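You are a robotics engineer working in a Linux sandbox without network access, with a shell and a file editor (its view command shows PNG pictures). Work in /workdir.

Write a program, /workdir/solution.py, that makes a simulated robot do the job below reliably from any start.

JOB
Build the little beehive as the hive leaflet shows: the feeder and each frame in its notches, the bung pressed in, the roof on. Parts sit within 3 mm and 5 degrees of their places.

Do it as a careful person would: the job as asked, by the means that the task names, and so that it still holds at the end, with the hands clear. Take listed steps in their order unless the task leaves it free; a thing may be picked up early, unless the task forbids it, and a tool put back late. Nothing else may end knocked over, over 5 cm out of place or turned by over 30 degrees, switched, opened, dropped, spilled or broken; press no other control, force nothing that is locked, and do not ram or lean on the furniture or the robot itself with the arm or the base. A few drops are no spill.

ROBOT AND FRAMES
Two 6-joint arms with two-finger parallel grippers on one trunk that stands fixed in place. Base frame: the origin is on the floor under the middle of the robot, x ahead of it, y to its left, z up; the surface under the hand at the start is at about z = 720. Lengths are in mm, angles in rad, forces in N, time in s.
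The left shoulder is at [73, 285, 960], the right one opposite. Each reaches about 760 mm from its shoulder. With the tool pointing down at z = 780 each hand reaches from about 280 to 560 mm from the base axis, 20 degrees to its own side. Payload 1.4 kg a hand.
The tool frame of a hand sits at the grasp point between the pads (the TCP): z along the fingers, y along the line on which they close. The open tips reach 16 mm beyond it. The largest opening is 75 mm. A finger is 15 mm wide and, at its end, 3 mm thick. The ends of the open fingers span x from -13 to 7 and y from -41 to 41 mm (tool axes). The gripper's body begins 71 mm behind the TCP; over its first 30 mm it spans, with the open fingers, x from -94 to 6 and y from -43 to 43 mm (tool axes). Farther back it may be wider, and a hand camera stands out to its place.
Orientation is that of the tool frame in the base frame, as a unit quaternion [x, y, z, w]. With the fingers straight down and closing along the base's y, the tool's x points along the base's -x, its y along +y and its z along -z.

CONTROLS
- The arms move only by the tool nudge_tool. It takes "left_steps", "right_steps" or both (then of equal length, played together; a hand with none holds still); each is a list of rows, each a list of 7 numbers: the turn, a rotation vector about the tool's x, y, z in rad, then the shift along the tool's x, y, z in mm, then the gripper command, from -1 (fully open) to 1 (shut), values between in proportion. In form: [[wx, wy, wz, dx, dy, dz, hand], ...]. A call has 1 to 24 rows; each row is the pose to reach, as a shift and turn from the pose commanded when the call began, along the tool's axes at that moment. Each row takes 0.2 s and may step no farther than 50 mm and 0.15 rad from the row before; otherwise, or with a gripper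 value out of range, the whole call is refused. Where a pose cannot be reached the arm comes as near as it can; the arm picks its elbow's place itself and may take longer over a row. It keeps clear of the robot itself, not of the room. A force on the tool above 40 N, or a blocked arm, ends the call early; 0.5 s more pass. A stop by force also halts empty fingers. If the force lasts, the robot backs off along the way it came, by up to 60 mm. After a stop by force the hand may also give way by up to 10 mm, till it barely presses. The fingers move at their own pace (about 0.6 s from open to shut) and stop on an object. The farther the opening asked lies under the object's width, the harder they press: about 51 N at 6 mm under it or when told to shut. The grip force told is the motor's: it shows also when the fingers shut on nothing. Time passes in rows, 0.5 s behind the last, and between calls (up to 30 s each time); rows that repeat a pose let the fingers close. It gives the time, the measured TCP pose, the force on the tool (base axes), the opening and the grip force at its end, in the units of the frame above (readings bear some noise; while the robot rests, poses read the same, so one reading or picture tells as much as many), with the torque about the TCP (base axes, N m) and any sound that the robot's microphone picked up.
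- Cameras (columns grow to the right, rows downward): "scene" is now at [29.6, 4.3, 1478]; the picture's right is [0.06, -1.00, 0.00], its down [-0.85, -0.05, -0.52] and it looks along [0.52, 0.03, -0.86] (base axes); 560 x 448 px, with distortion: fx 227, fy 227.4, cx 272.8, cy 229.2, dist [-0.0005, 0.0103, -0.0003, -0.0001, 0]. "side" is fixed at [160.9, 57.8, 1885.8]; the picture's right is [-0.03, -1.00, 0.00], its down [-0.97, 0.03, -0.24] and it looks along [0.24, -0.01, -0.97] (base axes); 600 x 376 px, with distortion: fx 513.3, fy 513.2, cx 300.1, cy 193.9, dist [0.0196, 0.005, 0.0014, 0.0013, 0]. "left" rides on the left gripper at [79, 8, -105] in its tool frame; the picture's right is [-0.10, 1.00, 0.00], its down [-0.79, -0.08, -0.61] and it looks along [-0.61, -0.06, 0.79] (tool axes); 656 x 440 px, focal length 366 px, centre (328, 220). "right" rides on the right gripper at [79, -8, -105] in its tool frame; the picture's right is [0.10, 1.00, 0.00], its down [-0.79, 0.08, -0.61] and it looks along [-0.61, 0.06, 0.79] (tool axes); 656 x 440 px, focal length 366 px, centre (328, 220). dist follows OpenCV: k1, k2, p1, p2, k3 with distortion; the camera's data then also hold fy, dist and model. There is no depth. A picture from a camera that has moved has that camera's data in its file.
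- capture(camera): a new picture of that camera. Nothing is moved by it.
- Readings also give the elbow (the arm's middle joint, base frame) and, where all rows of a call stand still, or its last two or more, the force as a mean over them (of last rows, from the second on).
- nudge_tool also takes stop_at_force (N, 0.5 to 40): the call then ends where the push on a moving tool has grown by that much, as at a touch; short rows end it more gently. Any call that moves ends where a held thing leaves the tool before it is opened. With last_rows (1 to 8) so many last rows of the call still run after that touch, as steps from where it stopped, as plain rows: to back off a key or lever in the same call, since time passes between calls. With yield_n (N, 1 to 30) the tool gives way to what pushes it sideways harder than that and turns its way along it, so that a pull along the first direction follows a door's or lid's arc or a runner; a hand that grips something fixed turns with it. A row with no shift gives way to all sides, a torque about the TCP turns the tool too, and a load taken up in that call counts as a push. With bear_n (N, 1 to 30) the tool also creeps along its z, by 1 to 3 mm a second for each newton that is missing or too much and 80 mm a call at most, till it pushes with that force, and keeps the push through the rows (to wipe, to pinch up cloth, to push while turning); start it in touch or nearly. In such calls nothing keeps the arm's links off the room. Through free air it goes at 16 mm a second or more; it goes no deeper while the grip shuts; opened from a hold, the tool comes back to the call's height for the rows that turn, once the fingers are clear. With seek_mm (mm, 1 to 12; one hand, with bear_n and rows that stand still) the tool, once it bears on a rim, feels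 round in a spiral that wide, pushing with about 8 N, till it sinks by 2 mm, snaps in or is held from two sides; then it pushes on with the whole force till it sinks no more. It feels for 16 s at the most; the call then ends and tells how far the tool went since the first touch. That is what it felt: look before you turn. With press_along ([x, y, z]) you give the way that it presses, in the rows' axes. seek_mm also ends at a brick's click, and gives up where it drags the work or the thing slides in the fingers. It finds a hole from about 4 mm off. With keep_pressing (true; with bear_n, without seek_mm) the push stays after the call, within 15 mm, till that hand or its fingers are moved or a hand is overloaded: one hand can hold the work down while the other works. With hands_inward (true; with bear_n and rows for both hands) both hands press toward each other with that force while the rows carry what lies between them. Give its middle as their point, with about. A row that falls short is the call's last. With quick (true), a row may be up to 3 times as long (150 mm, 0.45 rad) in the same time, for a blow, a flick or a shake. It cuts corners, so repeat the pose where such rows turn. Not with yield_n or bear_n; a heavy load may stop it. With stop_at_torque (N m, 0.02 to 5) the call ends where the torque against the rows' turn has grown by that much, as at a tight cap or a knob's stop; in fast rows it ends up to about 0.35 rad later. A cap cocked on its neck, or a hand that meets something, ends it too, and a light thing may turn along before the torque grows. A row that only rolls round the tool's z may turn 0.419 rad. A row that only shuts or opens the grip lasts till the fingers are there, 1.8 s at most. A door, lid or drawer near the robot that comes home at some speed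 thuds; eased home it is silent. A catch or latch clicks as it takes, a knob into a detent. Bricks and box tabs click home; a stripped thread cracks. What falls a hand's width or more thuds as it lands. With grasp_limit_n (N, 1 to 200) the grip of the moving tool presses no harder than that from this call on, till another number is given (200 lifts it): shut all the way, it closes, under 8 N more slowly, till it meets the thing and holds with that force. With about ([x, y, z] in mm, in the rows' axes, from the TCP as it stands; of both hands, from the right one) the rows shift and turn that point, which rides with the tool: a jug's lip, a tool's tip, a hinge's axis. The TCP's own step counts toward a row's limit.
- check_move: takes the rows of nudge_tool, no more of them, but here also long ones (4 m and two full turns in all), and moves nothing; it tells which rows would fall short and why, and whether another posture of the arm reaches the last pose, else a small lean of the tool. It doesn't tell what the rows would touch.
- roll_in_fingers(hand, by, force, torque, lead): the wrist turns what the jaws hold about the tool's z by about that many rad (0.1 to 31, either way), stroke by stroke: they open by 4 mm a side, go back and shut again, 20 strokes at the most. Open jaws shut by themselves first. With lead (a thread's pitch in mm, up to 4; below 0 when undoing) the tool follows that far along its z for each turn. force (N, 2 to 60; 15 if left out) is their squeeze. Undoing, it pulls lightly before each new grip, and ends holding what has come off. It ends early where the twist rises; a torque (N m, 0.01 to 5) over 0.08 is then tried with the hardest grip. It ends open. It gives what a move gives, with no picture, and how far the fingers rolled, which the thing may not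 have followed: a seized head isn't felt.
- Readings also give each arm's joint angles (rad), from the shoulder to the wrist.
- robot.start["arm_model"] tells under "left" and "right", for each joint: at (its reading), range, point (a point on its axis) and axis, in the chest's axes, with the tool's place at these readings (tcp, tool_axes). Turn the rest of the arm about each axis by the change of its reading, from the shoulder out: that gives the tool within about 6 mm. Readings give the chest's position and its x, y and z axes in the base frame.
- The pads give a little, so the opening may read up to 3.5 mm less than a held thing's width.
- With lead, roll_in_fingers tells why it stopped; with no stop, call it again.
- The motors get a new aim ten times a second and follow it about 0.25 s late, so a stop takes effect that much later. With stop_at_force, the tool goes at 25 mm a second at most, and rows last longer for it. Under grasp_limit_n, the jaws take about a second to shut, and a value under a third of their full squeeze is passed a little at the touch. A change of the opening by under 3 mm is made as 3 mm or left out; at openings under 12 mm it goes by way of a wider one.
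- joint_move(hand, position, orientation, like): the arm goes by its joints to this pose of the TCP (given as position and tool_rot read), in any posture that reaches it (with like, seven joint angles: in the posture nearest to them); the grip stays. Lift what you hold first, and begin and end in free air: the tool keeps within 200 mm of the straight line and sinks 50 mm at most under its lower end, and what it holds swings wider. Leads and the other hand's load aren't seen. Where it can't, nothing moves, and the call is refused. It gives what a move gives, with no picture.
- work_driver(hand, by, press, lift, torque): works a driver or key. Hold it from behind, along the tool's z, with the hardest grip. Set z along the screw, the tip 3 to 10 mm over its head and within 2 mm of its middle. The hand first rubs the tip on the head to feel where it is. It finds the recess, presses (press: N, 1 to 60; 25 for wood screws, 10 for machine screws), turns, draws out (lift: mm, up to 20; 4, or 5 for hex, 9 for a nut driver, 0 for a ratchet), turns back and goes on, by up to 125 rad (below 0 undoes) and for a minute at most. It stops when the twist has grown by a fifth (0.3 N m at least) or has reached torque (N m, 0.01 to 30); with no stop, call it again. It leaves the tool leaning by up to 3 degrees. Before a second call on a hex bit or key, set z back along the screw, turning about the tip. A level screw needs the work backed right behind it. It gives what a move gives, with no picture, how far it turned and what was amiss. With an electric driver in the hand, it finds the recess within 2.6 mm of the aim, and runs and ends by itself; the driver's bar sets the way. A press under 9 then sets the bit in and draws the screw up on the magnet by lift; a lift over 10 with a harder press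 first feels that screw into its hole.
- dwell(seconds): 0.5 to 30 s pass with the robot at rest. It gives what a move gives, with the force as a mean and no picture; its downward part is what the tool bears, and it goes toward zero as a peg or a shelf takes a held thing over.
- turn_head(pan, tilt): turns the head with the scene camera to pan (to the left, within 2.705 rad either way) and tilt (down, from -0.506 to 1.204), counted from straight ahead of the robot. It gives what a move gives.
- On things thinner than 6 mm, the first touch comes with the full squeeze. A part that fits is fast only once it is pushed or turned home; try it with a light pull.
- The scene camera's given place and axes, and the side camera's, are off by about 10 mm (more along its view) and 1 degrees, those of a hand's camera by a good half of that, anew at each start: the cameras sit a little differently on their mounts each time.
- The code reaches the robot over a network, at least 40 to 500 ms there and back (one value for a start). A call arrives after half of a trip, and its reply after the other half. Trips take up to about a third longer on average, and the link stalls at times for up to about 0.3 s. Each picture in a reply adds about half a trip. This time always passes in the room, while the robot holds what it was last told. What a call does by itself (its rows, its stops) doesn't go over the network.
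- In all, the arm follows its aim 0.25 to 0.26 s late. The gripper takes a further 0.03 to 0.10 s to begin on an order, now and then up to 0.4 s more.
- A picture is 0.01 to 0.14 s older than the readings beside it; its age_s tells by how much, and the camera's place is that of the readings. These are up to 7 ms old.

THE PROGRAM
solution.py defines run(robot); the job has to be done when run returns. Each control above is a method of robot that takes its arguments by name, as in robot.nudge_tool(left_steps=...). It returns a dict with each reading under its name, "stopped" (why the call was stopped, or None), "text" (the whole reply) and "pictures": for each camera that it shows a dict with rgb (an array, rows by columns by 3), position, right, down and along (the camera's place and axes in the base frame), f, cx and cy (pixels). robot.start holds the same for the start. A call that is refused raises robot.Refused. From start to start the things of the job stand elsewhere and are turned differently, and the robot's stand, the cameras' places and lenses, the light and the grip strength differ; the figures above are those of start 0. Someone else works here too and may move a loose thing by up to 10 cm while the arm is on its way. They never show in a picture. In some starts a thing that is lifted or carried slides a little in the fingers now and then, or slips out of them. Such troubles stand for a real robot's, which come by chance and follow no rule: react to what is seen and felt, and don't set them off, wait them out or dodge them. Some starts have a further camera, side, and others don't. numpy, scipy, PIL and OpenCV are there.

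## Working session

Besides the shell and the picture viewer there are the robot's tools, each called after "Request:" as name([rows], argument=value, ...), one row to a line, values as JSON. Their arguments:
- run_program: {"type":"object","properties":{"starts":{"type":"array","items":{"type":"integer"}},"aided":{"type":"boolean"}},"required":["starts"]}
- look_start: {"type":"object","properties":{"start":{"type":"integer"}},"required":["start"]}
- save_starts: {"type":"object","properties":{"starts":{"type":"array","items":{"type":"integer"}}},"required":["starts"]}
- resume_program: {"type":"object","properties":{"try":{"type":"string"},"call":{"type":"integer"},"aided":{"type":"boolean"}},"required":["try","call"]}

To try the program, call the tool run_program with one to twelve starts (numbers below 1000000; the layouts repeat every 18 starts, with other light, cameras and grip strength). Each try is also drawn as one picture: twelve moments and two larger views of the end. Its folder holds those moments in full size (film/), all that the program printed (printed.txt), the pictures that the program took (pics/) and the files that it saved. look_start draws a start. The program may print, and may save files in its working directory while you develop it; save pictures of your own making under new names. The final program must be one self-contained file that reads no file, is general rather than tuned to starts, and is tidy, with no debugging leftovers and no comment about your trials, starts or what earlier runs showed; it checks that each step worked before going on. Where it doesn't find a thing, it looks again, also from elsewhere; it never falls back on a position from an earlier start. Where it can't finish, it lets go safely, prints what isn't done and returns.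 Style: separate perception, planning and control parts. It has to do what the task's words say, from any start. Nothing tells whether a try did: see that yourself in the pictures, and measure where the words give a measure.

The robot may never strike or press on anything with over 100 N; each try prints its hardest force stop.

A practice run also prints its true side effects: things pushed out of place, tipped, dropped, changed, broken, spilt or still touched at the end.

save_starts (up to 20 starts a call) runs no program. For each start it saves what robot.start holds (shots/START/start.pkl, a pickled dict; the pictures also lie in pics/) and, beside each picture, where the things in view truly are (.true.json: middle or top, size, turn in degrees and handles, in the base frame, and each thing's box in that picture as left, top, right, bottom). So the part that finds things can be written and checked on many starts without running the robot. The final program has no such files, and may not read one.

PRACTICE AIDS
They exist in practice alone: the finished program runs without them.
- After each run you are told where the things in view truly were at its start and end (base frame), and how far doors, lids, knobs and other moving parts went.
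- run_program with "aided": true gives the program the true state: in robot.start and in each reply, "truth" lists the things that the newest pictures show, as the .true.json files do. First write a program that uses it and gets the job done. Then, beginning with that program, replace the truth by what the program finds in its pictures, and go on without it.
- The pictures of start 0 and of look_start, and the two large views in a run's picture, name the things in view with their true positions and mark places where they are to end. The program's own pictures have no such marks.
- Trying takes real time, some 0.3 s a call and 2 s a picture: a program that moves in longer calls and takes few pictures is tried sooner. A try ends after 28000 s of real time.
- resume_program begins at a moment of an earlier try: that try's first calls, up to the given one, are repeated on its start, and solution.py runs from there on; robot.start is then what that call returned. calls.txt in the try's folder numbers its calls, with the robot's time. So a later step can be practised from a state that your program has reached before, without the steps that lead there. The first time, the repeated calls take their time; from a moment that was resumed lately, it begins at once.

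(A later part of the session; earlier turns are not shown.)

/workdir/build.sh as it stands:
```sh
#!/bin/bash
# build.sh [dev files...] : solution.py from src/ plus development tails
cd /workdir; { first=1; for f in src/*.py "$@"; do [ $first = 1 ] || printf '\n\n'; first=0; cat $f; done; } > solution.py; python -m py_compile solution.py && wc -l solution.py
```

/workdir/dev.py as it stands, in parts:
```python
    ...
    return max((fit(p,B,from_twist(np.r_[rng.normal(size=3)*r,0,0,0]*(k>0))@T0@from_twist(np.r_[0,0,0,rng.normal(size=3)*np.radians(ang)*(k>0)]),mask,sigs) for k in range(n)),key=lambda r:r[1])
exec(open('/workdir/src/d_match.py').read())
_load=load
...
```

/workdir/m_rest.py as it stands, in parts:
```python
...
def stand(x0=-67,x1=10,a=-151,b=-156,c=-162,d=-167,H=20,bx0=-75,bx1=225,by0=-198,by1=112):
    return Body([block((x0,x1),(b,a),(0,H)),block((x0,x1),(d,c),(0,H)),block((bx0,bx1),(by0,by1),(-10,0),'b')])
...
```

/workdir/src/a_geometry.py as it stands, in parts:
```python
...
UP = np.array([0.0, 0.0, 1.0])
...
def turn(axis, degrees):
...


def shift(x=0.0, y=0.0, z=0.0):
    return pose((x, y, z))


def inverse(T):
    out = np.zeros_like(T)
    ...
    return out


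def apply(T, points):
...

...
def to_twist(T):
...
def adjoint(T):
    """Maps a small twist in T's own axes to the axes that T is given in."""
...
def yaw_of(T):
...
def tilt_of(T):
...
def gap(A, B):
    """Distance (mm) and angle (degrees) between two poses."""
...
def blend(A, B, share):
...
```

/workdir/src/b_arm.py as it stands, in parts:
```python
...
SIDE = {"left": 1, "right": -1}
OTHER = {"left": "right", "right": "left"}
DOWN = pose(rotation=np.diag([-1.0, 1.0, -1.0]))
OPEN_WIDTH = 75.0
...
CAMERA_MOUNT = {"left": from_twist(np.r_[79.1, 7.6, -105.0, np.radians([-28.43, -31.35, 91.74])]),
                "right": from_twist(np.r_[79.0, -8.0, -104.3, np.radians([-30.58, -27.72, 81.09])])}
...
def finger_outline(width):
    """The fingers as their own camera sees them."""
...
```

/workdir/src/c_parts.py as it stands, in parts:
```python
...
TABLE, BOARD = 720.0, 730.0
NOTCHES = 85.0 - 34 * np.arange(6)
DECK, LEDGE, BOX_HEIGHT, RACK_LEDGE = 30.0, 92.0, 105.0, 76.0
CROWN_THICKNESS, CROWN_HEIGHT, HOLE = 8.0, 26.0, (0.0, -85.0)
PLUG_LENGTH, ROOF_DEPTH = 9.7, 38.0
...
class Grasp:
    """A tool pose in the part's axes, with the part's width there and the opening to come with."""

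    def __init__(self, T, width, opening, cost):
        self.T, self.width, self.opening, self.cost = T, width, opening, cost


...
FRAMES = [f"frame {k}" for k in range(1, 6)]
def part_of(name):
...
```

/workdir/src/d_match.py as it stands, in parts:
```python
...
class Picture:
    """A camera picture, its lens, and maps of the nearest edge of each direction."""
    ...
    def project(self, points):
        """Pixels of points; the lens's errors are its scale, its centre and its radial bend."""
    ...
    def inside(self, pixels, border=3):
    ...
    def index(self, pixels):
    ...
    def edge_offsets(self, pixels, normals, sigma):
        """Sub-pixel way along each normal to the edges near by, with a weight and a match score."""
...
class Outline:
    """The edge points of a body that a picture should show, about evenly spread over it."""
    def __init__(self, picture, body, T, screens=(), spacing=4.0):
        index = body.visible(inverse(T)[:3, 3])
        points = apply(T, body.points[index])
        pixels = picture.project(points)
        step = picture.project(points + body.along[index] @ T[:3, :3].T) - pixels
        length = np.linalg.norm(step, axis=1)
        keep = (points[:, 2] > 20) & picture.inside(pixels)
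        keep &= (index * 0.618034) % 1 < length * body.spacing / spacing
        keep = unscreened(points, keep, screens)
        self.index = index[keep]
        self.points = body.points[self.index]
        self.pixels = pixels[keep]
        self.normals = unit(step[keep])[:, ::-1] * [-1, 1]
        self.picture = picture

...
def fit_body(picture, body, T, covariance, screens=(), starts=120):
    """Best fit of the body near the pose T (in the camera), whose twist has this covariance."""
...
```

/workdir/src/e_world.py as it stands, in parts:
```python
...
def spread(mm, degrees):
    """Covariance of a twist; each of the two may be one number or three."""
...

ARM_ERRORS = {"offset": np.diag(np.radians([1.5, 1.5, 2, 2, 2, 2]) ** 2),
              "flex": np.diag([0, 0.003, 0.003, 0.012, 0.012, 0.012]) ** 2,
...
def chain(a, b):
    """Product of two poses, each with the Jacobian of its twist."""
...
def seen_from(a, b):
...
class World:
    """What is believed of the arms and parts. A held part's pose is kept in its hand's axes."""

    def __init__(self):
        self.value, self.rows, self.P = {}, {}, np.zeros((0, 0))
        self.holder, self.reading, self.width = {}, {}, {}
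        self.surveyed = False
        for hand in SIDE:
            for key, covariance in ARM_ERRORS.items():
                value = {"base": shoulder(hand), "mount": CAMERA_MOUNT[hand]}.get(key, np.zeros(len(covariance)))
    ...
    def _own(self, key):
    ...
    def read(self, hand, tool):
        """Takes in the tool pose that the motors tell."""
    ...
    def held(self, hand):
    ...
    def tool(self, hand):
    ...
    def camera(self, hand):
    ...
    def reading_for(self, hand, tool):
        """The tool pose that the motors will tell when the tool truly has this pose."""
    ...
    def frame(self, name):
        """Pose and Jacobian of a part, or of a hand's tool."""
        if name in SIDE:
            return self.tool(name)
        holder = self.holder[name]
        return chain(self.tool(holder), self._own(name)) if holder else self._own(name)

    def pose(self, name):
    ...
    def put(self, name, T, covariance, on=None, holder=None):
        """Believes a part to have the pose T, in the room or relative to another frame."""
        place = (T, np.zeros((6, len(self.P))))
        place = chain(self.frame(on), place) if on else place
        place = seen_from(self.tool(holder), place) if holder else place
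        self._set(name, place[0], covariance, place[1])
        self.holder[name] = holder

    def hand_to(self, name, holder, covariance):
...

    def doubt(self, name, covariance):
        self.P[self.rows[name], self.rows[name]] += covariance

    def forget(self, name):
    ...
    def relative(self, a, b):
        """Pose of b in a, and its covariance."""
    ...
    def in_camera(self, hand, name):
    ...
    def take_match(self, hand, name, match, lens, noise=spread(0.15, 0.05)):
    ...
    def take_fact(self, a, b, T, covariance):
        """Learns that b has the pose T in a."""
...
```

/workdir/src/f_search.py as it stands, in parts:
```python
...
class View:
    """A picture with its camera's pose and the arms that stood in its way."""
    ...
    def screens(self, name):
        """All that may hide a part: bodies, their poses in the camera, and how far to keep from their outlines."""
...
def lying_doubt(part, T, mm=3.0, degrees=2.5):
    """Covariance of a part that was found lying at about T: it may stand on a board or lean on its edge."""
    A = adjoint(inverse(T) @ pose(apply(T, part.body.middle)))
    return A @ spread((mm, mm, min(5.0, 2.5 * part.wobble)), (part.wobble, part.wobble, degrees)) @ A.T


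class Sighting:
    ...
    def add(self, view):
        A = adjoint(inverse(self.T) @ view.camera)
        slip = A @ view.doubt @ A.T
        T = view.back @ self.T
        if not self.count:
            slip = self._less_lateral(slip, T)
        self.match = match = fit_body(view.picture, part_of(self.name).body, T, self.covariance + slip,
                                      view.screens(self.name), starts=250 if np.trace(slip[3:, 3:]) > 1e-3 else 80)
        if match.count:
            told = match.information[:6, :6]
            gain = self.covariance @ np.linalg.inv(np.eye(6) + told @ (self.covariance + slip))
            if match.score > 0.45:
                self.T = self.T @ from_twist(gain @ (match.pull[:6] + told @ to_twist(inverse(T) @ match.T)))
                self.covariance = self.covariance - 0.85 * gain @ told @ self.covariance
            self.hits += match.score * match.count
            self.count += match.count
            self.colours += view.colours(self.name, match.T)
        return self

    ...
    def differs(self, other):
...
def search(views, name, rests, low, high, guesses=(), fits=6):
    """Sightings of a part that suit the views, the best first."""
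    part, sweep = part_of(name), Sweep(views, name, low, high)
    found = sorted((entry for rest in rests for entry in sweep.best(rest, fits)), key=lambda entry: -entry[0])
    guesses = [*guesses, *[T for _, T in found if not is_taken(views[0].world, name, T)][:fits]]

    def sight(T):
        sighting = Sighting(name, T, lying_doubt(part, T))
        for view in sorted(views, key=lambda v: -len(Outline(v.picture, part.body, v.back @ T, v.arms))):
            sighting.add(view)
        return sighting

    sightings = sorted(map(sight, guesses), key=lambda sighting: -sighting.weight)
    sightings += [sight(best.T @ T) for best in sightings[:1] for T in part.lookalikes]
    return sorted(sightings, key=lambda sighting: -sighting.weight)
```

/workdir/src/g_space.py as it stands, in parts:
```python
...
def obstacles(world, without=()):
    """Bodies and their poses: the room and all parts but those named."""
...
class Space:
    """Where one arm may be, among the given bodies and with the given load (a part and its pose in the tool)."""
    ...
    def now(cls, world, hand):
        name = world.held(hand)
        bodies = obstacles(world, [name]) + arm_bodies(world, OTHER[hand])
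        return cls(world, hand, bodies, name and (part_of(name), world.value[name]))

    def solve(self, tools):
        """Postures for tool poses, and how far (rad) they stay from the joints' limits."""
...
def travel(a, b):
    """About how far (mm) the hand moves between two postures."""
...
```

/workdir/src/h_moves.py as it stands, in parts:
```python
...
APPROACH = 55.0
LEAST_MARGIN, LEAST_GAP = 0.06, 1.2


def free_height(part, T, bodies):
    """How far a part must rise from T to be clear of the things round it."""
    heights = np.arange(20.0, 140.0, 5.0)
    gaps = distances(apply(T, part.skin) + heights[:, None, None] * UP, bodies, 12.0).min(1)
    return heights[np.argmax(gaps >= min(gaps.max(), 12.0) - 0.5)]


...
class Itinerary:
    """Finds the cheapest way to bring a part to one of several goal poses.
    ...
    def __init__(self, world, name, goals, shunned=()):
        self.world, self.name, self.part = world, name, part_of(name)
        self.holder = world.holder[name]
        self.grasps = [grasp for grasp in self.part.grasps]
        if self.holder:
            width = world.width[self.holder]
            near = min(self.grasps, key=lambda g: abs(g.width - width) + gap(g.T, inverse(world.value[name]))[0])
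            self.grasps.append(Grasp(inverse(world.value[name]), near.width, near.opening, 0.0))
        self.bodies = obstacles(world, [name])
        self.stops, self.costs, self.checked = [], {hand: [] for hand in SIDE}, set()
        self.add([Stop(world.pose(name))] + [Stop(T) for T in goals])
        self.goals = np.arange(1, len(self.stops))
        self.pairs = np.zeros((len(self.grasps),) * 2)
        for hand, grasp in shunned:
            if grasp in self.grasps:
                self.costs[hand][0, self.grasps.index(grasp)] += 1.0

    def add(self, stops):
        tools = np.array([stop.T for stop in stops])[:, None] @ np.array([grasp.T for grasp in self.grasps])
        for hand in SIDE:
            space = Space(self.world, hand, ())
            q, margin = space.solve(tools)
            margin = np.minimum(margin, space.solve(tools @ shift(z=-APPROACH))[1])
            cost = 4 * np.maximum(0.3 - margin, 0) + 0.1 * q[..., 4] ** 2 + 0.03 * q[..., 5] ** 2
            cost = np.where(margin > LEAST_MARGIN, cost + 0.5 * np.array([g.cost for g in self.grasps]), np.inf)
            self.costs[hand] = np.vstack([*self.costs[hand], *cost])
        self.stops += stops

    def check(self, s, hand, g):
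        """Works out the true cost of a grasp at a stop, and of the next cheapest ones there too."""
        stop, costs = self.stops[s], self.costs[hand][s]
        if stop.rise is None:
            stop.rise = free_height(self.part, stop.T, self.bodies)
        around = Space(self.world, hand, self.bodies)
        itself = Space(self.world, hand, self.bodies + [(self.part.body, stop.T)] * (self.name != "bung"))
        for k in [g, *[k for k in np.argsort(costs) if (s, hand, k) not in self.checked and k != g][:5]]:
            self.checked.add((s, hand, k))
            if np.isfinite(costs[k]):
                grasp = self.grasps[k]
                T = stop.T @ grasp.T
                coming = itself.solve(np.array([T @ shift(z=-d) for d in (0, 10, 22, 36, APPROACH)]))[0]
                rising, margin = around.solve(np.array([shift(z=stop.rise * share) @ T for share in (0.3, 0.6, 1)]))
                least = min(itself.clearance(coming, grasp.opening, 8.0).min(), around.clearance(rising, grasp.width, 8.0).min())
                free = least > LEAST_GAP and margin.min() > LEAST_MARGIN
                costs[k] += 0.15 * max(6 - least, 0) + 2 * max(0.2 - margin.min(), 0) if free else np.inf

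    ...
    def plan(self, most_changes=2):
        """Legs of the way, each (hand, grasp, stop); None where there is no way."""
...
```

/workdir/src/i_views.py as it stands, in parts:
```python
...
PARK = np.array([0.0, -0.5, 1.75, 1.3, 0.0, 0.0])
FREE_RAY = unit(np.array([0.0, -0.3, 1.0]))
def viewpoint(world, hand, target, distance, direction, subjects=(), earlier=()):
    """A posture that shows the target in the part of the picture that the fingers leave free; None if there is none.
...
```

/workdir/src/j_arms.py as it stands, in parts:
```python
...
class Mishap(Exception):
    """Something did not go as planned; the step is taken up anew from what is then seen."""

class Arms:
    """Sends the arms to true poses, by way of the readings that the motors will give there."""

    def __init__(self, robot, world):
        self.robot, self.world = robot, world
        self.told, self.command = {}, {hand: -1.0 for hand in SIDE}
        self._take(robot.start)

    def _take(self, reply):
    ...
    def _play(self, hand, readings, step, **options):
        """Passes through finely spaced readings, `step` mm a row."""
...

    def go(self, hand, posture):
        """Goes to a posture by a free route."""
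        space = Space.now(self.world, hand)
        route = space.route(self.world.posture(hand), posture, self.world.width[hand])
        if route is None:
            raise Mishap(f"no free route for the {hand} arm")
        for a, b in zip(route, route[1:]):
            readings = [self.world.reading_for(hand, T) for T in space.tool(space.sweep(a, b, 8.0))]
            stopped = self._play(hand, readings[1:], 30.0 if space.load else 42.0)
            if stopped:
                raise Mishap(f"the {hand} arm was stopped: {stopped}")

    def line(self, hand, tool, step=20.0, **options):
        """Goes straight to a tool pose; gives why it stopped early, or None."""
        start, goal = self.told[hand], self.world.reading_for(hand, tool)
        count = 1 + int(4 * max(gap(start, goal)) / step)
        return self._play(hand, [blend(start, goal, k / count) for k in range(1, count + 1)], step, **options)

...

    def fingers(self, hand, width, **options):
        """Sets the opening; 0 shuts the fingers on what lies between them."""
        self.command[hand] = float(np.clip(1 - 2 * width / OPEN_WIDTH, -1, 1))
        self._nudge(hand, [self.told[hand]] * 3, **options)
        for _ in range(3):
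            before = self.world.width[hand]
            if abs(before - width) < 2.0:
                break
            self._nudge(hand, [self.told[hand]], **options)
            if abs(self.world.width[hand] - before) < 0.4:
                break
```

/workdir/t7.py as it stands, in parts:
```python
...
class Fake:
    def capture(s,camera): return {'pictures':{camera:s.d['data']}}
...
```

```bash
cd /workdir; python - <<'E'
s=open('/workdir/src/e_world.py').read()
s=s.replace('''"""What is believed of the arms and parts. A held part's pose is kept in its hand's axes."""''','''"""What is believed of the arms and parts. A part's pose is kept in the axes of the hand or part that holds it."""''')
s=s.replace("return chain(self.tool(holder), self._own(name)) if holder else self._own(name)","return chain(self.frame(holder), self._own(name)) if holder else self._own(name)")
s=s.replace("place = seen_from(self.tool(holder), place) if holder else place","place = seen_from(self.frame(holder), place) if holder else place")
s=s.replace('''    def doubt(self''','''    def root(self, name):
        """The part at the bottom of the pile that this one belongs to."""
        holder = self.holder[name]
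        return name if holder is None or holder in SIDE else self.root(holder)

    def pile(self, name):
        """A part and all that it carries."""
        return [name] + [above for other, holder in self.holder.items() if holder == name for above in self.pile(other)]

    def doubt(self''')
open('/workdir/src/e_world.py','w').write(s)
s=open('/workdir/src/h_moves.py').read()
s=s.replace("self.holder = world.holder[name]\n","self.holder = world.holder[name] if world.holder[name] in SIDE else None\n")
s=s.replace("self.bodies = obstacles(world, [name])","self.bodies = obstacles(world, world.pile(name))")
s=s.replace('''            cost = np.where(margin > LEAST_MARGIN, cost''','''            cost = np.where(margin > self.least_margin, cost''')
s=s.replace("free = least > LEAST_GAP and margin.min() > LEAST_MARGIN","free = least > self.least_gap and margin.min() > self.least_margin")
s=s.replace("        self.grasps = [grasp for grasp in self.part.grasps]\n","        self.grasps = list(self.part.grasps)\n        self.least_margin, self.least_gap = (0.0, 0.0) if self.holder else (0.06, 1.2)\n")
s=s.replace("LEAST_MARGIN, LEAST_GAP = 0.06, 1.2\n","")
open('/workdir/src/h_moves.py','w').write(s)
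s=open('/workdir/src/g_space.py').read()
s=s.replace("bodies = obstacles(world, [name]) + arm_bodies","bodies = obstacles(world, world.pile(name) if name else ()) + arm_bodies")
open('/workdir/src/g_space.py','w').write(s)
s=open('/workdir/src/f_search.py').read()
s=s.replace('''            self.hits += match.score * match.count
            self.count += match.count
''','''            outline = Outline(view.picture, part_of(self.name).body, match.T, view.screens(self.name), spacing=0.1)
            share = np.minimum(outline.lengths / 4, 1)
            self.hits += share @ view.picture.edge_offsets(outline.pixels, outline.normals, 0.9)[2]
            self.count += share.sum()
''')
s=s.replace("    return sorted(sightings, key=lambda sighting: -sighting.weight)","    sightings = [s for s in sightings if apply(s.T, part.body.corners)[:, 2].min() > TABLE - 9]\n    return sorted(sightings, key=lambda sighting: -sighting.weight)")
open('/workdir/src/f_search.py','w').write(s)
s=open('/workdir/src/d_match.py').read()
s=s.replace("self.pixels = pixels[keep]\n","self.pixels, self.lengths = pixels[keep], length[keep] * body.spacing\n")
open('/workdir/src/d_match.py','w').write(s)
s=open('/workdir/src/j_arms.py').read()
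a=s.index('    def line('); b=s.index('    def fingers(')
s=s[:a]+'''    def line(self, hand, tool, step=20.0, share=1.0, **options):
        """Goes straight to a tool pose, or a share of the way; gives why it stopped early, or None."""
        start, goal = self.told[hand], self.world.reading_for(hand, tool)
        count = 1 + int(4 * max(gap(start, goal)) / step)
        return self._play(hand, [blend(start, goal, share * k / count) for k in range(1, count + 1)], step, **options)

    def stray(self, hand, tool, back, points):
        """How far points that ride with the tool lie from their places at a tool pose: across `back`, and along it."""
        error = apply(self.world.pose(hand), points) - apply(tool, points)
        along = error @ back
        return np.linalg.norm(error - np.outer(along, back), axis=1).max(), along.mean()

    def line_up(self, hand, tool, back, points, tolerance, nearest):
        """Gets in line with a tool pose that lies ahead, coming no nearer than told.

        Each short move also goes a little on, which keeps the joints' friction acting the same way."""
        for _ in range(7):
            across, along = self.stray(hand, tool, back, points)
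            if across < tolerance:
                return True
            self.line(hand, pose(back * max(along - 1.2, nearest)) @ tool, share=0.7 if across < 3 else 0.9)
        return False

    def park(self, hand):
        if travel(self.world.posture(hand), PARK) > 40:
            self.go(hand, PARK)

'''+s[b:]
s=s.replace('''    def go(self, hand, posture):
        """Goes to a posture by a free route."""
        space = Space.now(self.world, hand)
        route = space.route(self.world.posture(hand), posture, self.world.width[hand])
''','''    def go(self, hand, posture, opening=None):
        """Goes to a posture by a free route; the fingers may change their opening on the way."""
        space = Space.now(self.world, hand)
        route = space.route(self.world.posture(hand), posture, max(self.world.width[hand], opening or 0))
''')
s=s.replace('''        for a, b in zip(route, route[1:]):
''','''        for number, (a, b) in enumerate(zip(route, route[1:]), 2):
            if opening and number == len(route):
                self.command[hand] = grip_command(opening)
''')
s=s.replace("self.command[hand] = float(np.clip(1 - 2 * width / OPEN_WIDTH, -1, 1))","self.command[hand] = grip_command(width)")
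s=s.replace('''class Arms:''','''def grip_command(width):
    return float(np.clip(1 - 2 * width / OPEN_WIDTH, -1, 1))


class Arms:''')
open('/workdir/src/j_arms.py','w').write(s)
E
cat > src/k_eyes.py <<'E'
# ======================================================================================
# Perception IV: pictures from the hand cameras, and what they tell of known parts
# ======================================================================================

FAIR_FIT, SURE_FIT = 0.55, 0.7
LANDMARKS = ("floor", "box", "stock", "rack")


class Eyes:
    def __init__(self, robot, world):
        self.robot, self.world = robot, world

    def shoot(self, hand):
        picture = Picture(self.robot.capture(camera=hand)["pictures"][hand])
        self.world.read(hand, picture.told_pose @ inverse(CAMERA_MOUNT[hand]))
        picture.lens = self.world.value[hand, "lens"].copy()
        return picture

    def see_fingers(self, hand, picture):
        """Learns how the camera sits on its hand."""
        fingers = finger_outline(round(self.world.width[hand], 1))
        match = fit_body(picture, fingers, *self.world.in_camera(hand, hand), starts=300)
        if match.score > 0.65:
            self.world.take_match(hand, hand, match, picture.lens)

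    def see(self, hand, picture, name, need=FAIR_FIT):
        """Fits a part where it is believed to be; tells if it is there, or None where too little of it shows."""
        T, covariance = self.world.in_camera(hand, name)
        match = fit_body(picture, part_of(name).body, T, covariance, View(self.world, hand, picture).screens(name))
        if match.count < 20:
            return None
        if match.score > need:
            self.world.take_match(hand, name, match, picture.lens)
        return bool(match.score > need)

    def see_landmark(self, hand, picture, but=()):
        """Pins the camera's pose down by the large resting part that shows best."""
        view, world = View(self.world, hand, picture), self.world
        sizes = {name: len(Outline(picture, part_of(name).body, view.back @ world.pose(name), view.screens(name)))
                 for name in LANDMARKS if name in world.holder and name not in but and world.holder[name] not in SIDE}
        for name in sorted(sizes, key=sizes.get, reverse=True):
            if sizes[name] > 80 and self.see(hand, picture, name, 0.62):
                break

    def spot(self, hand, picture, name, zone, need):
        """Finds a large part in one picture, however little is known of the camera's pose."""
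        world, rest = self.world, shift(z=TABLE if name == "floor" else BOARD)
        sightings = search([View(world, hand, picture)], name, [rest], *zone, fits=4)
        sightings = [s for s in sightings if name not in world.holder or gap(s.T, world.pose(name))[1] < 15]
        if not sightings or sightings[0].rating < need:
            return False
        best = sightings[0]
        if not picture.inside(picture.project(apply(best.match.T, part_of(name).body.corners))).mean() > 0.8:
            return False
        if name not in world.holder:
            level = shift(*best.T[:2, 3]) @ turn("z", yaw_of(best.T)) @ rest
            world.put(name, level, spread((60, 60, 0.3), (0.1, 0.1, 10)))
        world.take_match(hand, name, best.match, picture.lens)
        return True
E
cat > src/l_scout.py <<'E'
# ======================================================================================
# Control II: taking the cameras round to find the parts
# ======================================================================================

# In the floor's axes: each hand's side of the table, and points to look at there.
ZONES = {"left": ((-260, 170), (260, 560)), "right": ((-270, -620), (220, -40))}
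SIGHTS = {"left": ((-130, 340), (80, 350)), "right": ((-230, -390), (-80, -420), (70, -380))}


def middle_of(world, name):
    return apply(world.pose(name), part_of(name).body.middle)


def around(point, reach):
    return point[:2] - reach, point[:2] + reach


def lying_poses(name):
    levels = (BOARD,) if name == "stock" else (TABLE, BOARD)
    return [shift(z=z) @ rest for rest in part_of(name).rests for z in levels]


class Scout:
    def __init__(self, world, arms, eyes):
        self.world, self.arms, self.eyes = world, arms, eyes

    def aim(self, hand, target, distance, direction, subjects=(), earlier=()):
        posture = viewpoint(self.world, hand, target, distance, direction, subjects, earlier)
        if posture is None:
            raise Mishap(f"the {hand} camera has no place to look from")
        self.arms.go(hand, posture, None if self.world.held(hand) else OPEN_WIDTH)
        return self.eyes.shoot(hand)

    def view_of(self, hand, target, distance, direction, subjects=(), earlier=()):
        picture = self.aim(hand, target, distance, direction, subjects, earlier)
        self.eyes.see_landmark(hand, picture, subjects)
        return View(self.world, hand, picture)

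    def on_table(self, x, y):
        return self.world.pose("floor")[:3, 3] + [x, y, 25]

    def zone(self, hand):
        return [self.on_table(*corner)[:2] for corner in ZONES[hand]]

    def anchor(self, hand):
        """Finds the hive's floor, and learns from it how the hand and its camera truly stand."""
        world, inward = self.world, -SIDE[hand]
        for k, (x, y) in enumerate(((450, 20), (570, 0), (370, 20), (450, -40), (570, 60), (500, 100), (500, -100))):
            known = "floor" in world.holder
            target = self.on_table(-35, 0) if known else np.array([x, y, 745.0])
            picture = self.aim(hand, target, 420 - 25 * k * known, (0.3 + 0.1 * k, 0.3 * inward, -1))
            self.eyes.see_fingers(hand, picture)
            zone = around(target, 90) if known else ((300, -200), (720, 200))
            if self.eyes.spot(hand, picture, "floor", zone, max(0.66 - 0.03 * k - 0.1 * known, 0.5)):
                return View(world, hand, picture)
        raise Mishap("the hive's floor is not to be seen")

    def tour(self, hand, lean=0.0):
        """Views of a hand's side of the table."""
        return [self.view_of(hand, self.on_table(x, y), 400, (0.3 + x / 700, lean, -1)) for x, y in SIGHTS[hand]]

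    def survey(self):
        """Finds all the parts."""
        world, views = self.world, {}
        for hand in SIDE:
            self.arms.park(hand)
        views["left"] = [self.anchor("left"), self.view_of("left", self.on_table(-40, 0), 320, (0.7, -0.3, -0.7))]
        views["left"] = self.tour("left")
        self.arms.park("left")
        views["right"] = [self.anchor("right")]
        for lean in (0.3, -0.2, 0.6):
            picture = self.aim("right", self.on_table(-115, -260), 350, (0.6, lean, -0.8))
            self.eyes.see_landmark("right", picture)
            if self.eyes.spot("right", picture, "stock", self.zone("right"), 0.58):
                break
        views["right"] += [View(world, "right", picture)] + self.tour("right")
        guesses = [world.pose("stock")] if "stock" in world.holder else []
        self.find("stock", "right", views["right"], self.zone("right"), guesses)
        world.put("rack", pose(), spread(0.3, 0.05), on="stock")
        world.forget("stock")
        for name, y in zip(FRAMES, NOTCHES):
            world.put(name, shift(0, y, RACK_LEDGE), spread((1.5, 0.7, 0.3), 0.7), on="rack", holder="rack")
        hung = {"feeder": [world.pose("rack") @ shift(0, NOTCHES[5], RACK_LEDGE)]}
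        for hand, names in (("left", ("box", "roof")), ("right", ("crown", "feeder", "slide", "bung"))):
            for name in names:
                self.find(name, hand, views[hand], self.zone(hand), hung.get(name, ()), closer=False)
        world.surveyed = True
        for hand, names in (("right", ("crown", "feeder", "slide", "bung")), ("left", ("box", "roof"))):
            for name in names:
                if name in self.unsure:
                    self.find(name, hand, views[hand], self.zone(hand), self.unsure[name])
        self.arms.park("right")
E
```

```text
(no output)
```

```bash
cd /workdir; python - <<'E'
s=open('/workdir/src/l_scout.py').read()
a=s.index('    def survey(self)')
s=s[:a]+'''    def sight(self, name, views, zone, guesses=()):
        """Believes the best that the views show of a part, and gives all sightings."""
        sightings = search(views, name, lying_poses(name), *zone, guesses)
        for above in self.world.pile(name)[:1]:
            self.world.forget(above)
        if sightings and sightings[0].rating > 0.45:
            best = sightings[0]
            doubt = best.covariance + doubt_about(part_of(name).body.middle, 2.5, 0.8)
            self.world.put(name, inverse(self.world.pose("floor")) @ best.T, doubt, on="floor")
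        return sightings

    def settle(self, name, hand, views, zone, sightings):
        """Looks from ever new places till one sighting of a part stands out; tells if one does."""
        world, views, sights = self.world, list(views), []
        for attempt in range(7):
            if stands_out(sightings, 15 - 4 * len(sights)):
                return True
            if name in world.holder and len(sights) < 4:
                distance = 170 + part_of(name).body.radius
                views.append(self.view_of(hand, middle_of(world, name), distance, (1, 0, -1), [name], sights))
                sights.append(views[-1].camera[:3, :3] @ FREE_RAY)
            else:
                x, y = (*SIGHTS[hand], (-150, 120 * SIDE[hand]))[attempt % (len(SIGHTS[hand]) + 1)]
                views.append(self.view_of(hand, self.on_table(x, y), 340, (0.4 + x / 700, 0.4 * (-1) ** attempt, -1)))
                zone, sights = self.zone(hand), []
            sightings = self.sight(name, views[-6:], zone, [s.T for s in sightings[:3]])
        world.forget(name)
        return False

    def survey(self):
        """Finds the floor, the rack and as many of the parts as show."""
        world = self.world
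        for hand in SIDE:
            self.arms.park(hand)
        self.anchor("left")
        self.view_of("left", self.on_table(-40, 0), 320, (0.7, -0.3, -0.7))
        views = {"left": self.tour("left")}
        self.arms.park("left")
        self.anchor("right")
        for lean in (0.3, -0.2, 0.6):
            picture = self.aim("right", self.on_table(-115, -260), 350, (0.6, lean, -0.8))
            self.eyes.see_landmark("right", picture)
            if self.eyes.spot("right", picture, "stock", self.zone("right"), FAIR_FIT):
                break
        views["right"] = [View(world, "right", picture)] + self.tour("right")
        guesses = [world.pose("stock")] if "stock" in world.holder else []
        sightings = self.sight("stock", views["right"], self.zone("right"), guesses)
        if not self.settle("stock", "right", views["right"], self.zone("right"), sightings):
            raise Mishap("the rack of frames is not to be seen")
        world.put("rack", pose(), spread(0.3, 0.05), on="stock")
        world.forget("stock")
        for name, y in zip(FRAMES, NOTCHES):
            world.put(name, shift(0, y, RACK_LEDGE), spread((1.5, 0.7, 0.3), 0.7), on="rack", holder="rack")
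        hung = {"feeder": [world.pose("rack") @ shift(0, NOTCHES[5], RACK_LEDGE)]}
        found = {name: self.sight(name, views[hand], self.zone(hand), hung.get(name, ())) for name, hand in HOMES.items()}
        world.surveyed = True
        for name, hand in HOMES.items():
            if not stands_out(found[name], 15):
                self.arms.park(OTHER[hand])
                self.settle(name, hand, views[hand], self.zone(hand), found[name])
'''
s=s.replace('''        for above in self.world.pile(name)[:1]:
            self.world.forget(above)
''','''        self.world.forget(name)
''')
s=s.replace('''

def middle_of''','''HOMES = {"crown": "right", "feeder": "right", "slide": "right", "bung": "right", "box": "left", "roof": "left"}


def middle_of''',1)
s=s.replace('''class Scout:''','''def stands_out(sightings, lead):
    """Whether the best sighting fits well, and better by so much than any other guess."""
    rivals = [s.weight for s in sightings if s.differs(sightings[0])]
    return bool(sightings) and sightings[0].rating > 0.58 and sightings[0].weight > max(rivals + [0]) + max(lead, 3)


class Scout:''')
open('/workdir/src/l_scout.py','w').write(s)
s=open('/workdir/src/e_world.py').read()
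s=s.replace('''ARM_ERRORS =''','''def doubt_about(centre, mm, degrees):
    """Covariance of a part that may have shifted, and turned about a point or pose given in its own axes."""
    A = adjoint(centre if centre.ndim == 2 else pose(centre))
    return A @ spread(mm, degrees) @ A.T


ARM_ERRORS =''',1)
open('/workdir/src/e_world.py','w').write(s)
s=open('/workdir/src/f_search.py').read()
s=s.replace('''    A = adjoint(inverse(T) @ pose(apply(T, part.body.middle)))
    return A @ spread((mm, mm, min(5.0, 2.5 * part.wobble)), (part.wobble, part.wobble, degrees)) @ A.T
''','''    level = inverse(T) @ pose(apply(T, part.body.middle))
    return doubt_about(level, (mm, mm, min(5.0, 2.5 * part.wobble)), (part.wobble, part.wobble, degrees))
''')
open('/workdir/src/f_search.py','w').write(s)
E
cat > src/m_hands.py <<'E'
# ======================================================================================
# Control III: taking, passing on and fitting parts
# ======================================================================================

FINGERTIPS = np.array([(x, y, 15.0) for x in (-10, 5) for y in (-15, 15)])


class Handler:
    def __init__(self, world, arms, eyes, scout):
        self.world, self.arms, self.eyes, self.scout = world, arms, eyes, scout

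    def go_to(self, hand, tool, opening=None):
        posture, margin = Space.now(self.world, hand).solve(tool)
        if margin < -0.05:
            raise Mishap(f"the {hand} arm cannot reach its goal")
        self.arms.go(hand, posture, opening)

    # ---- taking

    def confirm(self, hand, name):
        """Looks at a part once more before it is taken; tells if it still lies where it was believed to."""
        world, part = self.world, part_of(name)
        before = world.pose(name)
        world.doubt(name, doubt_about(part.body.middle, 1.5, 1.0))
        picture = self.eyes.shoot(hand)
        self.eyes.see_landmark(hand, picture, [name])
        if not self.eyes.see(hand, picture, name, FAIR_FIT if world.holder[name] in SIDE else SURE_FIT):
            if world.holder[name] in SIDE:
                raise Mishap(f"the {name} is not seen in the other hand")
            views, zone = [View(world, hand, picture)], around(middle_of(world, name), 130)
            sightings = self.scout.sight(name, views, zone, [before])
            if not sightings or sightings[0].rating < 0.5 or offset_of(name, sightings[0].T, before) > 6:
                self.scout.settle(name, hand, views, zone, sightings)
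                return False
            self.eyes.see(hand, picture, name, 0.45)
        return offset_of(name, world.pose(name), before) < 12

    def take(self, hand, name, grasp):
        """Grips a part; tells if it did, or if the part was found elsewhere and a new plan is needed."""
        world, arms, giver = self.world, self.arms, self.world.holder[name]
        self.go_to(hand, world.pose(name) @ grasp.T @ shift(z=-APPROACH), grasp.opening)
        if abs(world.width[hand] - grasp.opening) > 2.5:
            arms.fingers(hand, grasp.opening)
        if not self.confirm(hand, name):
            return False
        tool = world.pose(name) @ grasp.T
        near = min(grasp.depth + 12, APPROACH - 8)
        arms.line(hand, tool @ shift(z=-near))
        arms.line_up(hand, tool, -tool[:3, 2], FINGERTIPS, 1.5, near - 8)
        arms.line(hand, tool @ shift(z=-3), step=6.0, stop_at_force=14)
        if arms.stray(hand, tool, -tool[:3, 2], FINGERTIPS)[1] > 8:
            arms.line(hand, tool @ shift(z=-APPROACH))
            raise Mishap(f"the {hand} fingers met something on their way to the {name}")
        arms.line(hand, tool, step=6.0)
        arms.line_up(hand, tool, -tool[:3, 2], FINGERTIPS, 2.0, 0.0)
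        arms.fingers(hand, 0)
        if not -4.5 < world.width[hand] - grasp.width < 3.5:
            arms.fingers(hand, grasp.opening)
            arms.line(hand, tool @ shift(z=-APPROACH))
            world.doubt(name, doubt_about(grasp.T, 5, 5))
            raise Mishap(f"the {hand} fingers did not close on the {name} as they should")
        if giver in SIDE:
            arms.fingers(giver, min(world.width[giver] + 20, OPEN_WIDTH))
        world.hand_to(name, hand, doubt_about(grasp.T, (0.7, 4, 0.7), (4, 1.5, 4)))
        world.take_fact(hand, name, inverse(grasp.T), doubt_about(grasp.T, (20, 0.7, 20), (1, 20, 1)))
        if giver in SIDE:
            arms.line(giver, world.pose(giver) @ shift(z=-APPROACH))
        return True

    def check_load(self, hand, *others):
        """Looks how the held part lies in the fingers now; tells which of the other parts were seen too."""
        world, name = self.world, self.world.held(hand)
        self.feel_load(hand)
        picture = self.eyes.shoot(hand)
        seen = {other: self.eyes.see(hand, picture, other) for other in others}
        for mm, degrees in ((1.0, 1.5), (5, 8), (12, 20)):
            world.doubt(name, doubt_about(inverse(world.value[name]), (mm, 0.1, mm), (0.2, degrees, 0.2)))
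            if self.eyes.see(hand, picture, name, 0.62 if mm == 1 else 0.5) is not False:
                return seen
        raise Mishap(f"the {name} is not seen in the {hand} hand")

    def feel_load(self, hand):
        if self.world.held(hand) and self.world.width[hand] < 4:
            raise Mishap(f"the {self.world.held(hand)} has slipped out of the {hand} hand")

    def lift(self, hand, height):
        stopped = self.arms.line(hand, shift(z=height) @ self.world.pose(hand), step=14.0)
        if stopped:
            raise Mishap(f"the {hand} arm was stopped while it lifted: {stopped}")
        self.check_load(hand)

    # ---- letting go

    def release(self, hand, opening, holder, doubt):
        name = self.world.held(hand)
        self.arms.fingers(hand, opening)
        self.world.hand_to(name, holder, doubt)
        self.arms.line(hand, self.world.pose(hand) @ shift(z=-APPROACH))

    def set_down(self, hand, grasp, stop):
        """Puts the held part down on the way, to be taken anew."""
        world, name = self.world, self.world.held(hand)
        self.go_to(hand, shift(z=stop.rise) @ stop.T @ inverse(world.value[name]))
        self.check_load(hand)
        tool = stop.T @ inverse(world.value[name])
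        self.arms.line(hand, shift(z=12) @ tool)
        self.arms.line(hand, shift(z=-2) @ tool, step=5.0, stop_at_force=10)
        self.release(hand, grasp.opening, None, doubt_about(part_of(name).body.middle, 2, 2))

    def install(self, hand, grasp, stop):
        """Brings the held part down into its place and lets it go there."""
        world, arms, name = self.world, self.arms, self.world.held(hand)
        seat, part = SEATS[name], part_of(name)
        place = inverse(world.pose(seat.base)) @ stop.T

        def tool(height):
            return world.pose(seat.base) @ shift(z=height) @ place @ inverse(world.value[name])

        def outline():
            return apply(world.value[name], part.body.corners)

        self.go_to(hand, tool(max(stop.rise, seat.entry + 15)))
        self.look_at_seat(hand, seat)
        arms.line_up(hand, tool(0), UP, outline(), 4.0, max(stop.rise, seat.entry + 15) - 6)
        arms.line(hand, tool(seat.entry + 12))
        arms.line_up(hand, tool(0), UP, outline(), 2.5, seat.entry + 6)
        self.look_at_seat(hand, seat)
        arms.line_up(hand, tool(0), UP, outline(), seat.play, seat.entry)
        for push in (1.5, 4.0):
            arms.line(hand, tool(-push), step=5.0, stop_at_force=10)
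            self.look_at_seat(hand, seat)
            across, height = misfit(world, name)
            if height < 2.0:
                break
        if height > 3.0 or across > 3.0:
            self.lift(hand, stop.rise - height)
            raise Mishap(f"the {name} did not go into its place")
        self.release(hand, grasp.opening, seat.base, doubt_about(part.body.middle, 1.2, 1.0))

    def look_at_seat(self, hand, seat):
        self.check_load(hand, seat.base)
E
cat > src/n_job.py <<'E'
# ======================================================================================
# The job
# ======================================================================================

class Builder:
    def __init__(self, robot):
        self.world = World()
        self.arms, self.eyes = Arms(robot, self.world), Eyes(robot, self.world)
        self.scout = Scout(self.world, self.arms, self.eyes)
        self.handler = Handler(self.world, self.arms, self.eyes, self.scout)

    def advance(self, name):
        """Plans the part's way from where it is now, and does the next thing on it; tells if that was the last."""
        world, handler, seat = self.world, self.handler, SEATS[name]
        goals = [world.pose(seat.base) @ seat.place @ T for T in part_of(name).alike]
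        way = Itinerary(world, name, goals)
        legs = way.plan()
        if legs is None:
            raise Mishap(f"the {name} is out of reach")
        hand, grasp, stop = legs[0]
        self.arms.park(OTHER[hand])
        if world.holder[name] != hand:
            if handler.take(hand, name, grasp):
                handler.lift(hand, way.stops[0].rise)
        elif len(legs) == 1:
            handler.install(hand, grasp, stop)
            return self.inspect(hand, name)
        elif stop.in_air:
            handler.go_to(hand, stop.T @ grasp.T)
            handler.check_load(hand)
            handler.take(legs[1][0], name, legs[1][1])
        else:
            handler.set_down(hand, grasp, stop)
        return False

    def inspect(self, hand, name):
        picture = self.eyes.shoot(hand)
        seen = [self.eyes.see(hand, picture, other) for other in (SEATS[name].base, name)]
        across, height = misfit(self.world, name)
        return seen[1] and across < 2.5 and height < 2.5

    def fit(self, name):
        for _ in range(10):
            try:
                if self.advance(name):
                    return True
            except Mishap as mishap:
                print(mishap)
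        return False


def run(robot):
    builder = Builder(robot)
    builder.scout.survey()
    for name in SEATS:
        if not builder.fit(name):
            print("Not done:", name)
            break
    for hand in SIDE:
        builder.arms.park(hand)
E
python - <<'E'
s=open('/workdir/src/c_parts.py').read()
s+='''

class Seat:
    """A part's place in the hive: on which part, how far above it the fit begins, and the play there."""

    def __init__(self, base, place, entry, play):
        self.base, self.place, self.entry, self.play = base, place, entry, play


# The steps of the leaflet, in their order.
SEATS = {"box": Seat("floor", shift(z=DECK), 11, 1.3),
         "slide": Seat("box", shift(x=-71.2), 48, 1.0),
         "feeder": Seat("box", shift(0, NOTCHES[5], LEDGE), 16, 1.0),
         **{name: Seat("box", shift(0, y, LEDGE), 16, 1.0) for name, y in zip(FRAMES, NOTCHES)},
         "crown": Seat("box", shift(z=BOX_HEIGHT), 3, 1.0),
         "bung": Seat("crown", shift(*HOLE, CROWN_THICKNESS - PLUG_LENGTH), 13, 1.0),
         "roof": Seat("box", shift(z=BOX_HEIGHT + CROWN_HEIGHT - ROOF_DEPTH), ROOF_DEPTH + 3, 1.3)}
'''
s=s.replace('''with the part's width there and the opening to come with."""

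    def __init__(self, T, width, opening, cost):
        self.T, self.width, self.opening, self.cost = T, width, opening, cost''','''with the part's width there, the opening to come with, and how far
    before it the fingers may first meet the part."""

    def __init__(self, T, width, opening, cost, depth=20.0):
        self.T, self.width, self.opening, self.cost, self.depth = T, width, opening, cost, depth''')
open('/workdir/src/c_parts.py','w').write(s)
s=open('/workdir/src/h_moves.py').read()
s=s.replace('''def free_height''','''def offset_of(name, A, B):
    """How far the corners of a part lie apart in two poses, at most."""
    part = part_of(name)
    corners = apply(A, part.body.corners)
    return min(np.linalg.norm(corners - apply(B @ T, part.body.corners), axis=1).max() for T in part.alike)


def misfit(world, name):
    """How far a part's middle lies beside its place, and how far its corners lie above it."""
    seat, part = SEATS[name], part_of(name)
    T = inverse(world.pose(seat.base) @ seat.place) @ world.pose(name)
    T = min((T @ alike for alike in part.alike), key=lambda T: abs(yaw_of(T)))
    return (np.linalg.norm((apply(T, part.body.middle) - part.body.middle)[:2]),
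            (apply(T, part.body.corners) - part.body.corners)[:, 2].max())


def free_height''',1)
open('/workdir/src/h_moves.py','w').write(s)
E
cat > dev_rec.py <<'E'
# ---- development only: records every picture with the belief before it, and logs the steps
import pickle, time as _time, resource, traceback
_LOG=open('log.txt','w'); _N=[0]; _T0=_time.time(); _R=[None]
np.set_printoptions(precision=1,suppress=True,linewidth=200)
DEG=np.array([1,1,1,57.3,57.3,57.3])
def log(*a): print(*a,file=_LOG,flush=True)
_print=print
def print(*a): log('PRINT',*a); _print(*a)
class _Rec:
    def __init__(s,r): s.r=r; s.start=r.start; s.calls=0; s.t=0; s.Refused=r.Refused; _R[0]=s
    def capture(s,**k):
        s.calls+=1; s.last=s.r.capture(**k); return s.last
    def __getattr__(s,n):
        def f(**k):
            s.calls+=1; r=getattr(s.r,n)(**k); s.t=r.get('t',s.t)
            extra=[l for l in r['text'].split('\n') if not l.startswith(('t:','left','right','chest','head')) and l.strip()]
            if r.get('stopped') or extra: log('  NOTE',s.calls,r['stopped'],extra,r['left_force'],r['right_force'])
            return r
        return f
def _wrap(c,n,post):
    f=getattr(c,n)
    def g(self,*a,**k):
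        r=f(self,*a,**k); post(self,r,*a,**k); return r
    setattr(c,n,g)
def _shot(self,p,hand):
    _N[0]+=1; r=self.robot.last; d=dict(r['pictures'][hand]); d['rgb']=cv2.imencode('.png',d['rgb'])[1]
    pickle.dump(dict(hand=hand,world=self.world.__dict__,data=d,truth=r.get('truth')),open('s%03d.pkl'%_N[0],'wb'))
    log('shot',_N[0],hand,'call',self.robot.calls,'t %.0f real %.0f cpu %.0f mem %d'%(self.robot.t,_time.time()-_T0,_time.process_time(),resource.getrusage(0).ru_maxrss/1000))
_wrap(Eyes,'shoot',_shot)
_fit=fit_body; _M=[None]
def fit_body(p,b,T,*a,**k): m=_fit(p,b,T,*a,**k); _M[0]=(m,T); return m
_wrap(Eyes,'see',lambda s,r,h,p,n,*a: log('   see',n,r,'%.2f n%d'%(_M[0][0].score,_M[0][0].count),to_twist(inverse(_M[0][1])@_M[0][0].T)*DEG))
_wrap(Eyes,'spot',lambda s,r,h,p,n,*a: log('   spot',n,r))
_wrap(Scout,'sight',lambda s,R,n,*a: log('  sight',n,*['%.2f:%.0f(%d,%d,%d|%d/%d)'%(x.rating,x.weight,*apply(x.T,part_of(n).body.middle),yaw_of(x.T),tilt_of(x.T)) for x in R[:1]+[x for x in R if x.differs(R[0])][:2]]))
_wrap(Itinerary,'plan',lambda s,L: log('PLAN',s.name,L and ['%s%s w%d t%d'%(h[0],'~'*st.in_air,g.width,tilt_of(st.T@g.T@DOWN)) for h,g,st in L],'%.1f'%getattr(s,'cost',0)))
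_wrap(Arms,'fingers',lambda s,r,h,w,**k: log('  fingers',h,w,s.world.width[h],s.reply[h+'_grasp_force'],s.reply[h+'_force']))
_wrap(Arms,'line_up',lambda s,r,h,T,b,P,*a: log('  line_up',r,np.array(s.stray(h,T,b,P)),'call',s.robot.calls))
_wrap(Arms,'go',lambda s,r,h,q,*a: log('  go',h,s.world.pose(h)[:3,3],'call',s.robot.calls))
_mis=misfit
def misfit(w,n):
    r=_mis(w,n); T,C=w.relative(SEATS[n].base,n); log('  misfit',n,np.array(r),'sd',np.sqrt(np.diag(C))*DEG,T[:3,3]); return r
_run=run
def run(robot):
    try: _run(_Rec(robot))
    except Exception: log(traceback.format_exc()); raise
E
cat > v/flag.py <<'E'
for _k in list(SEATS):
    if _k not in ('box','slide','feeder','frame 1'): del SEATS[_k]
E
./build.sh dev_rec.py v/flag.py; (while true; do ps -eo rss,cmd --sort=-rss | head -3 | cut -c1-100; sleep 60; done > v/ps.txt 2>&1 &)
```

```text
2104 solution.py
```

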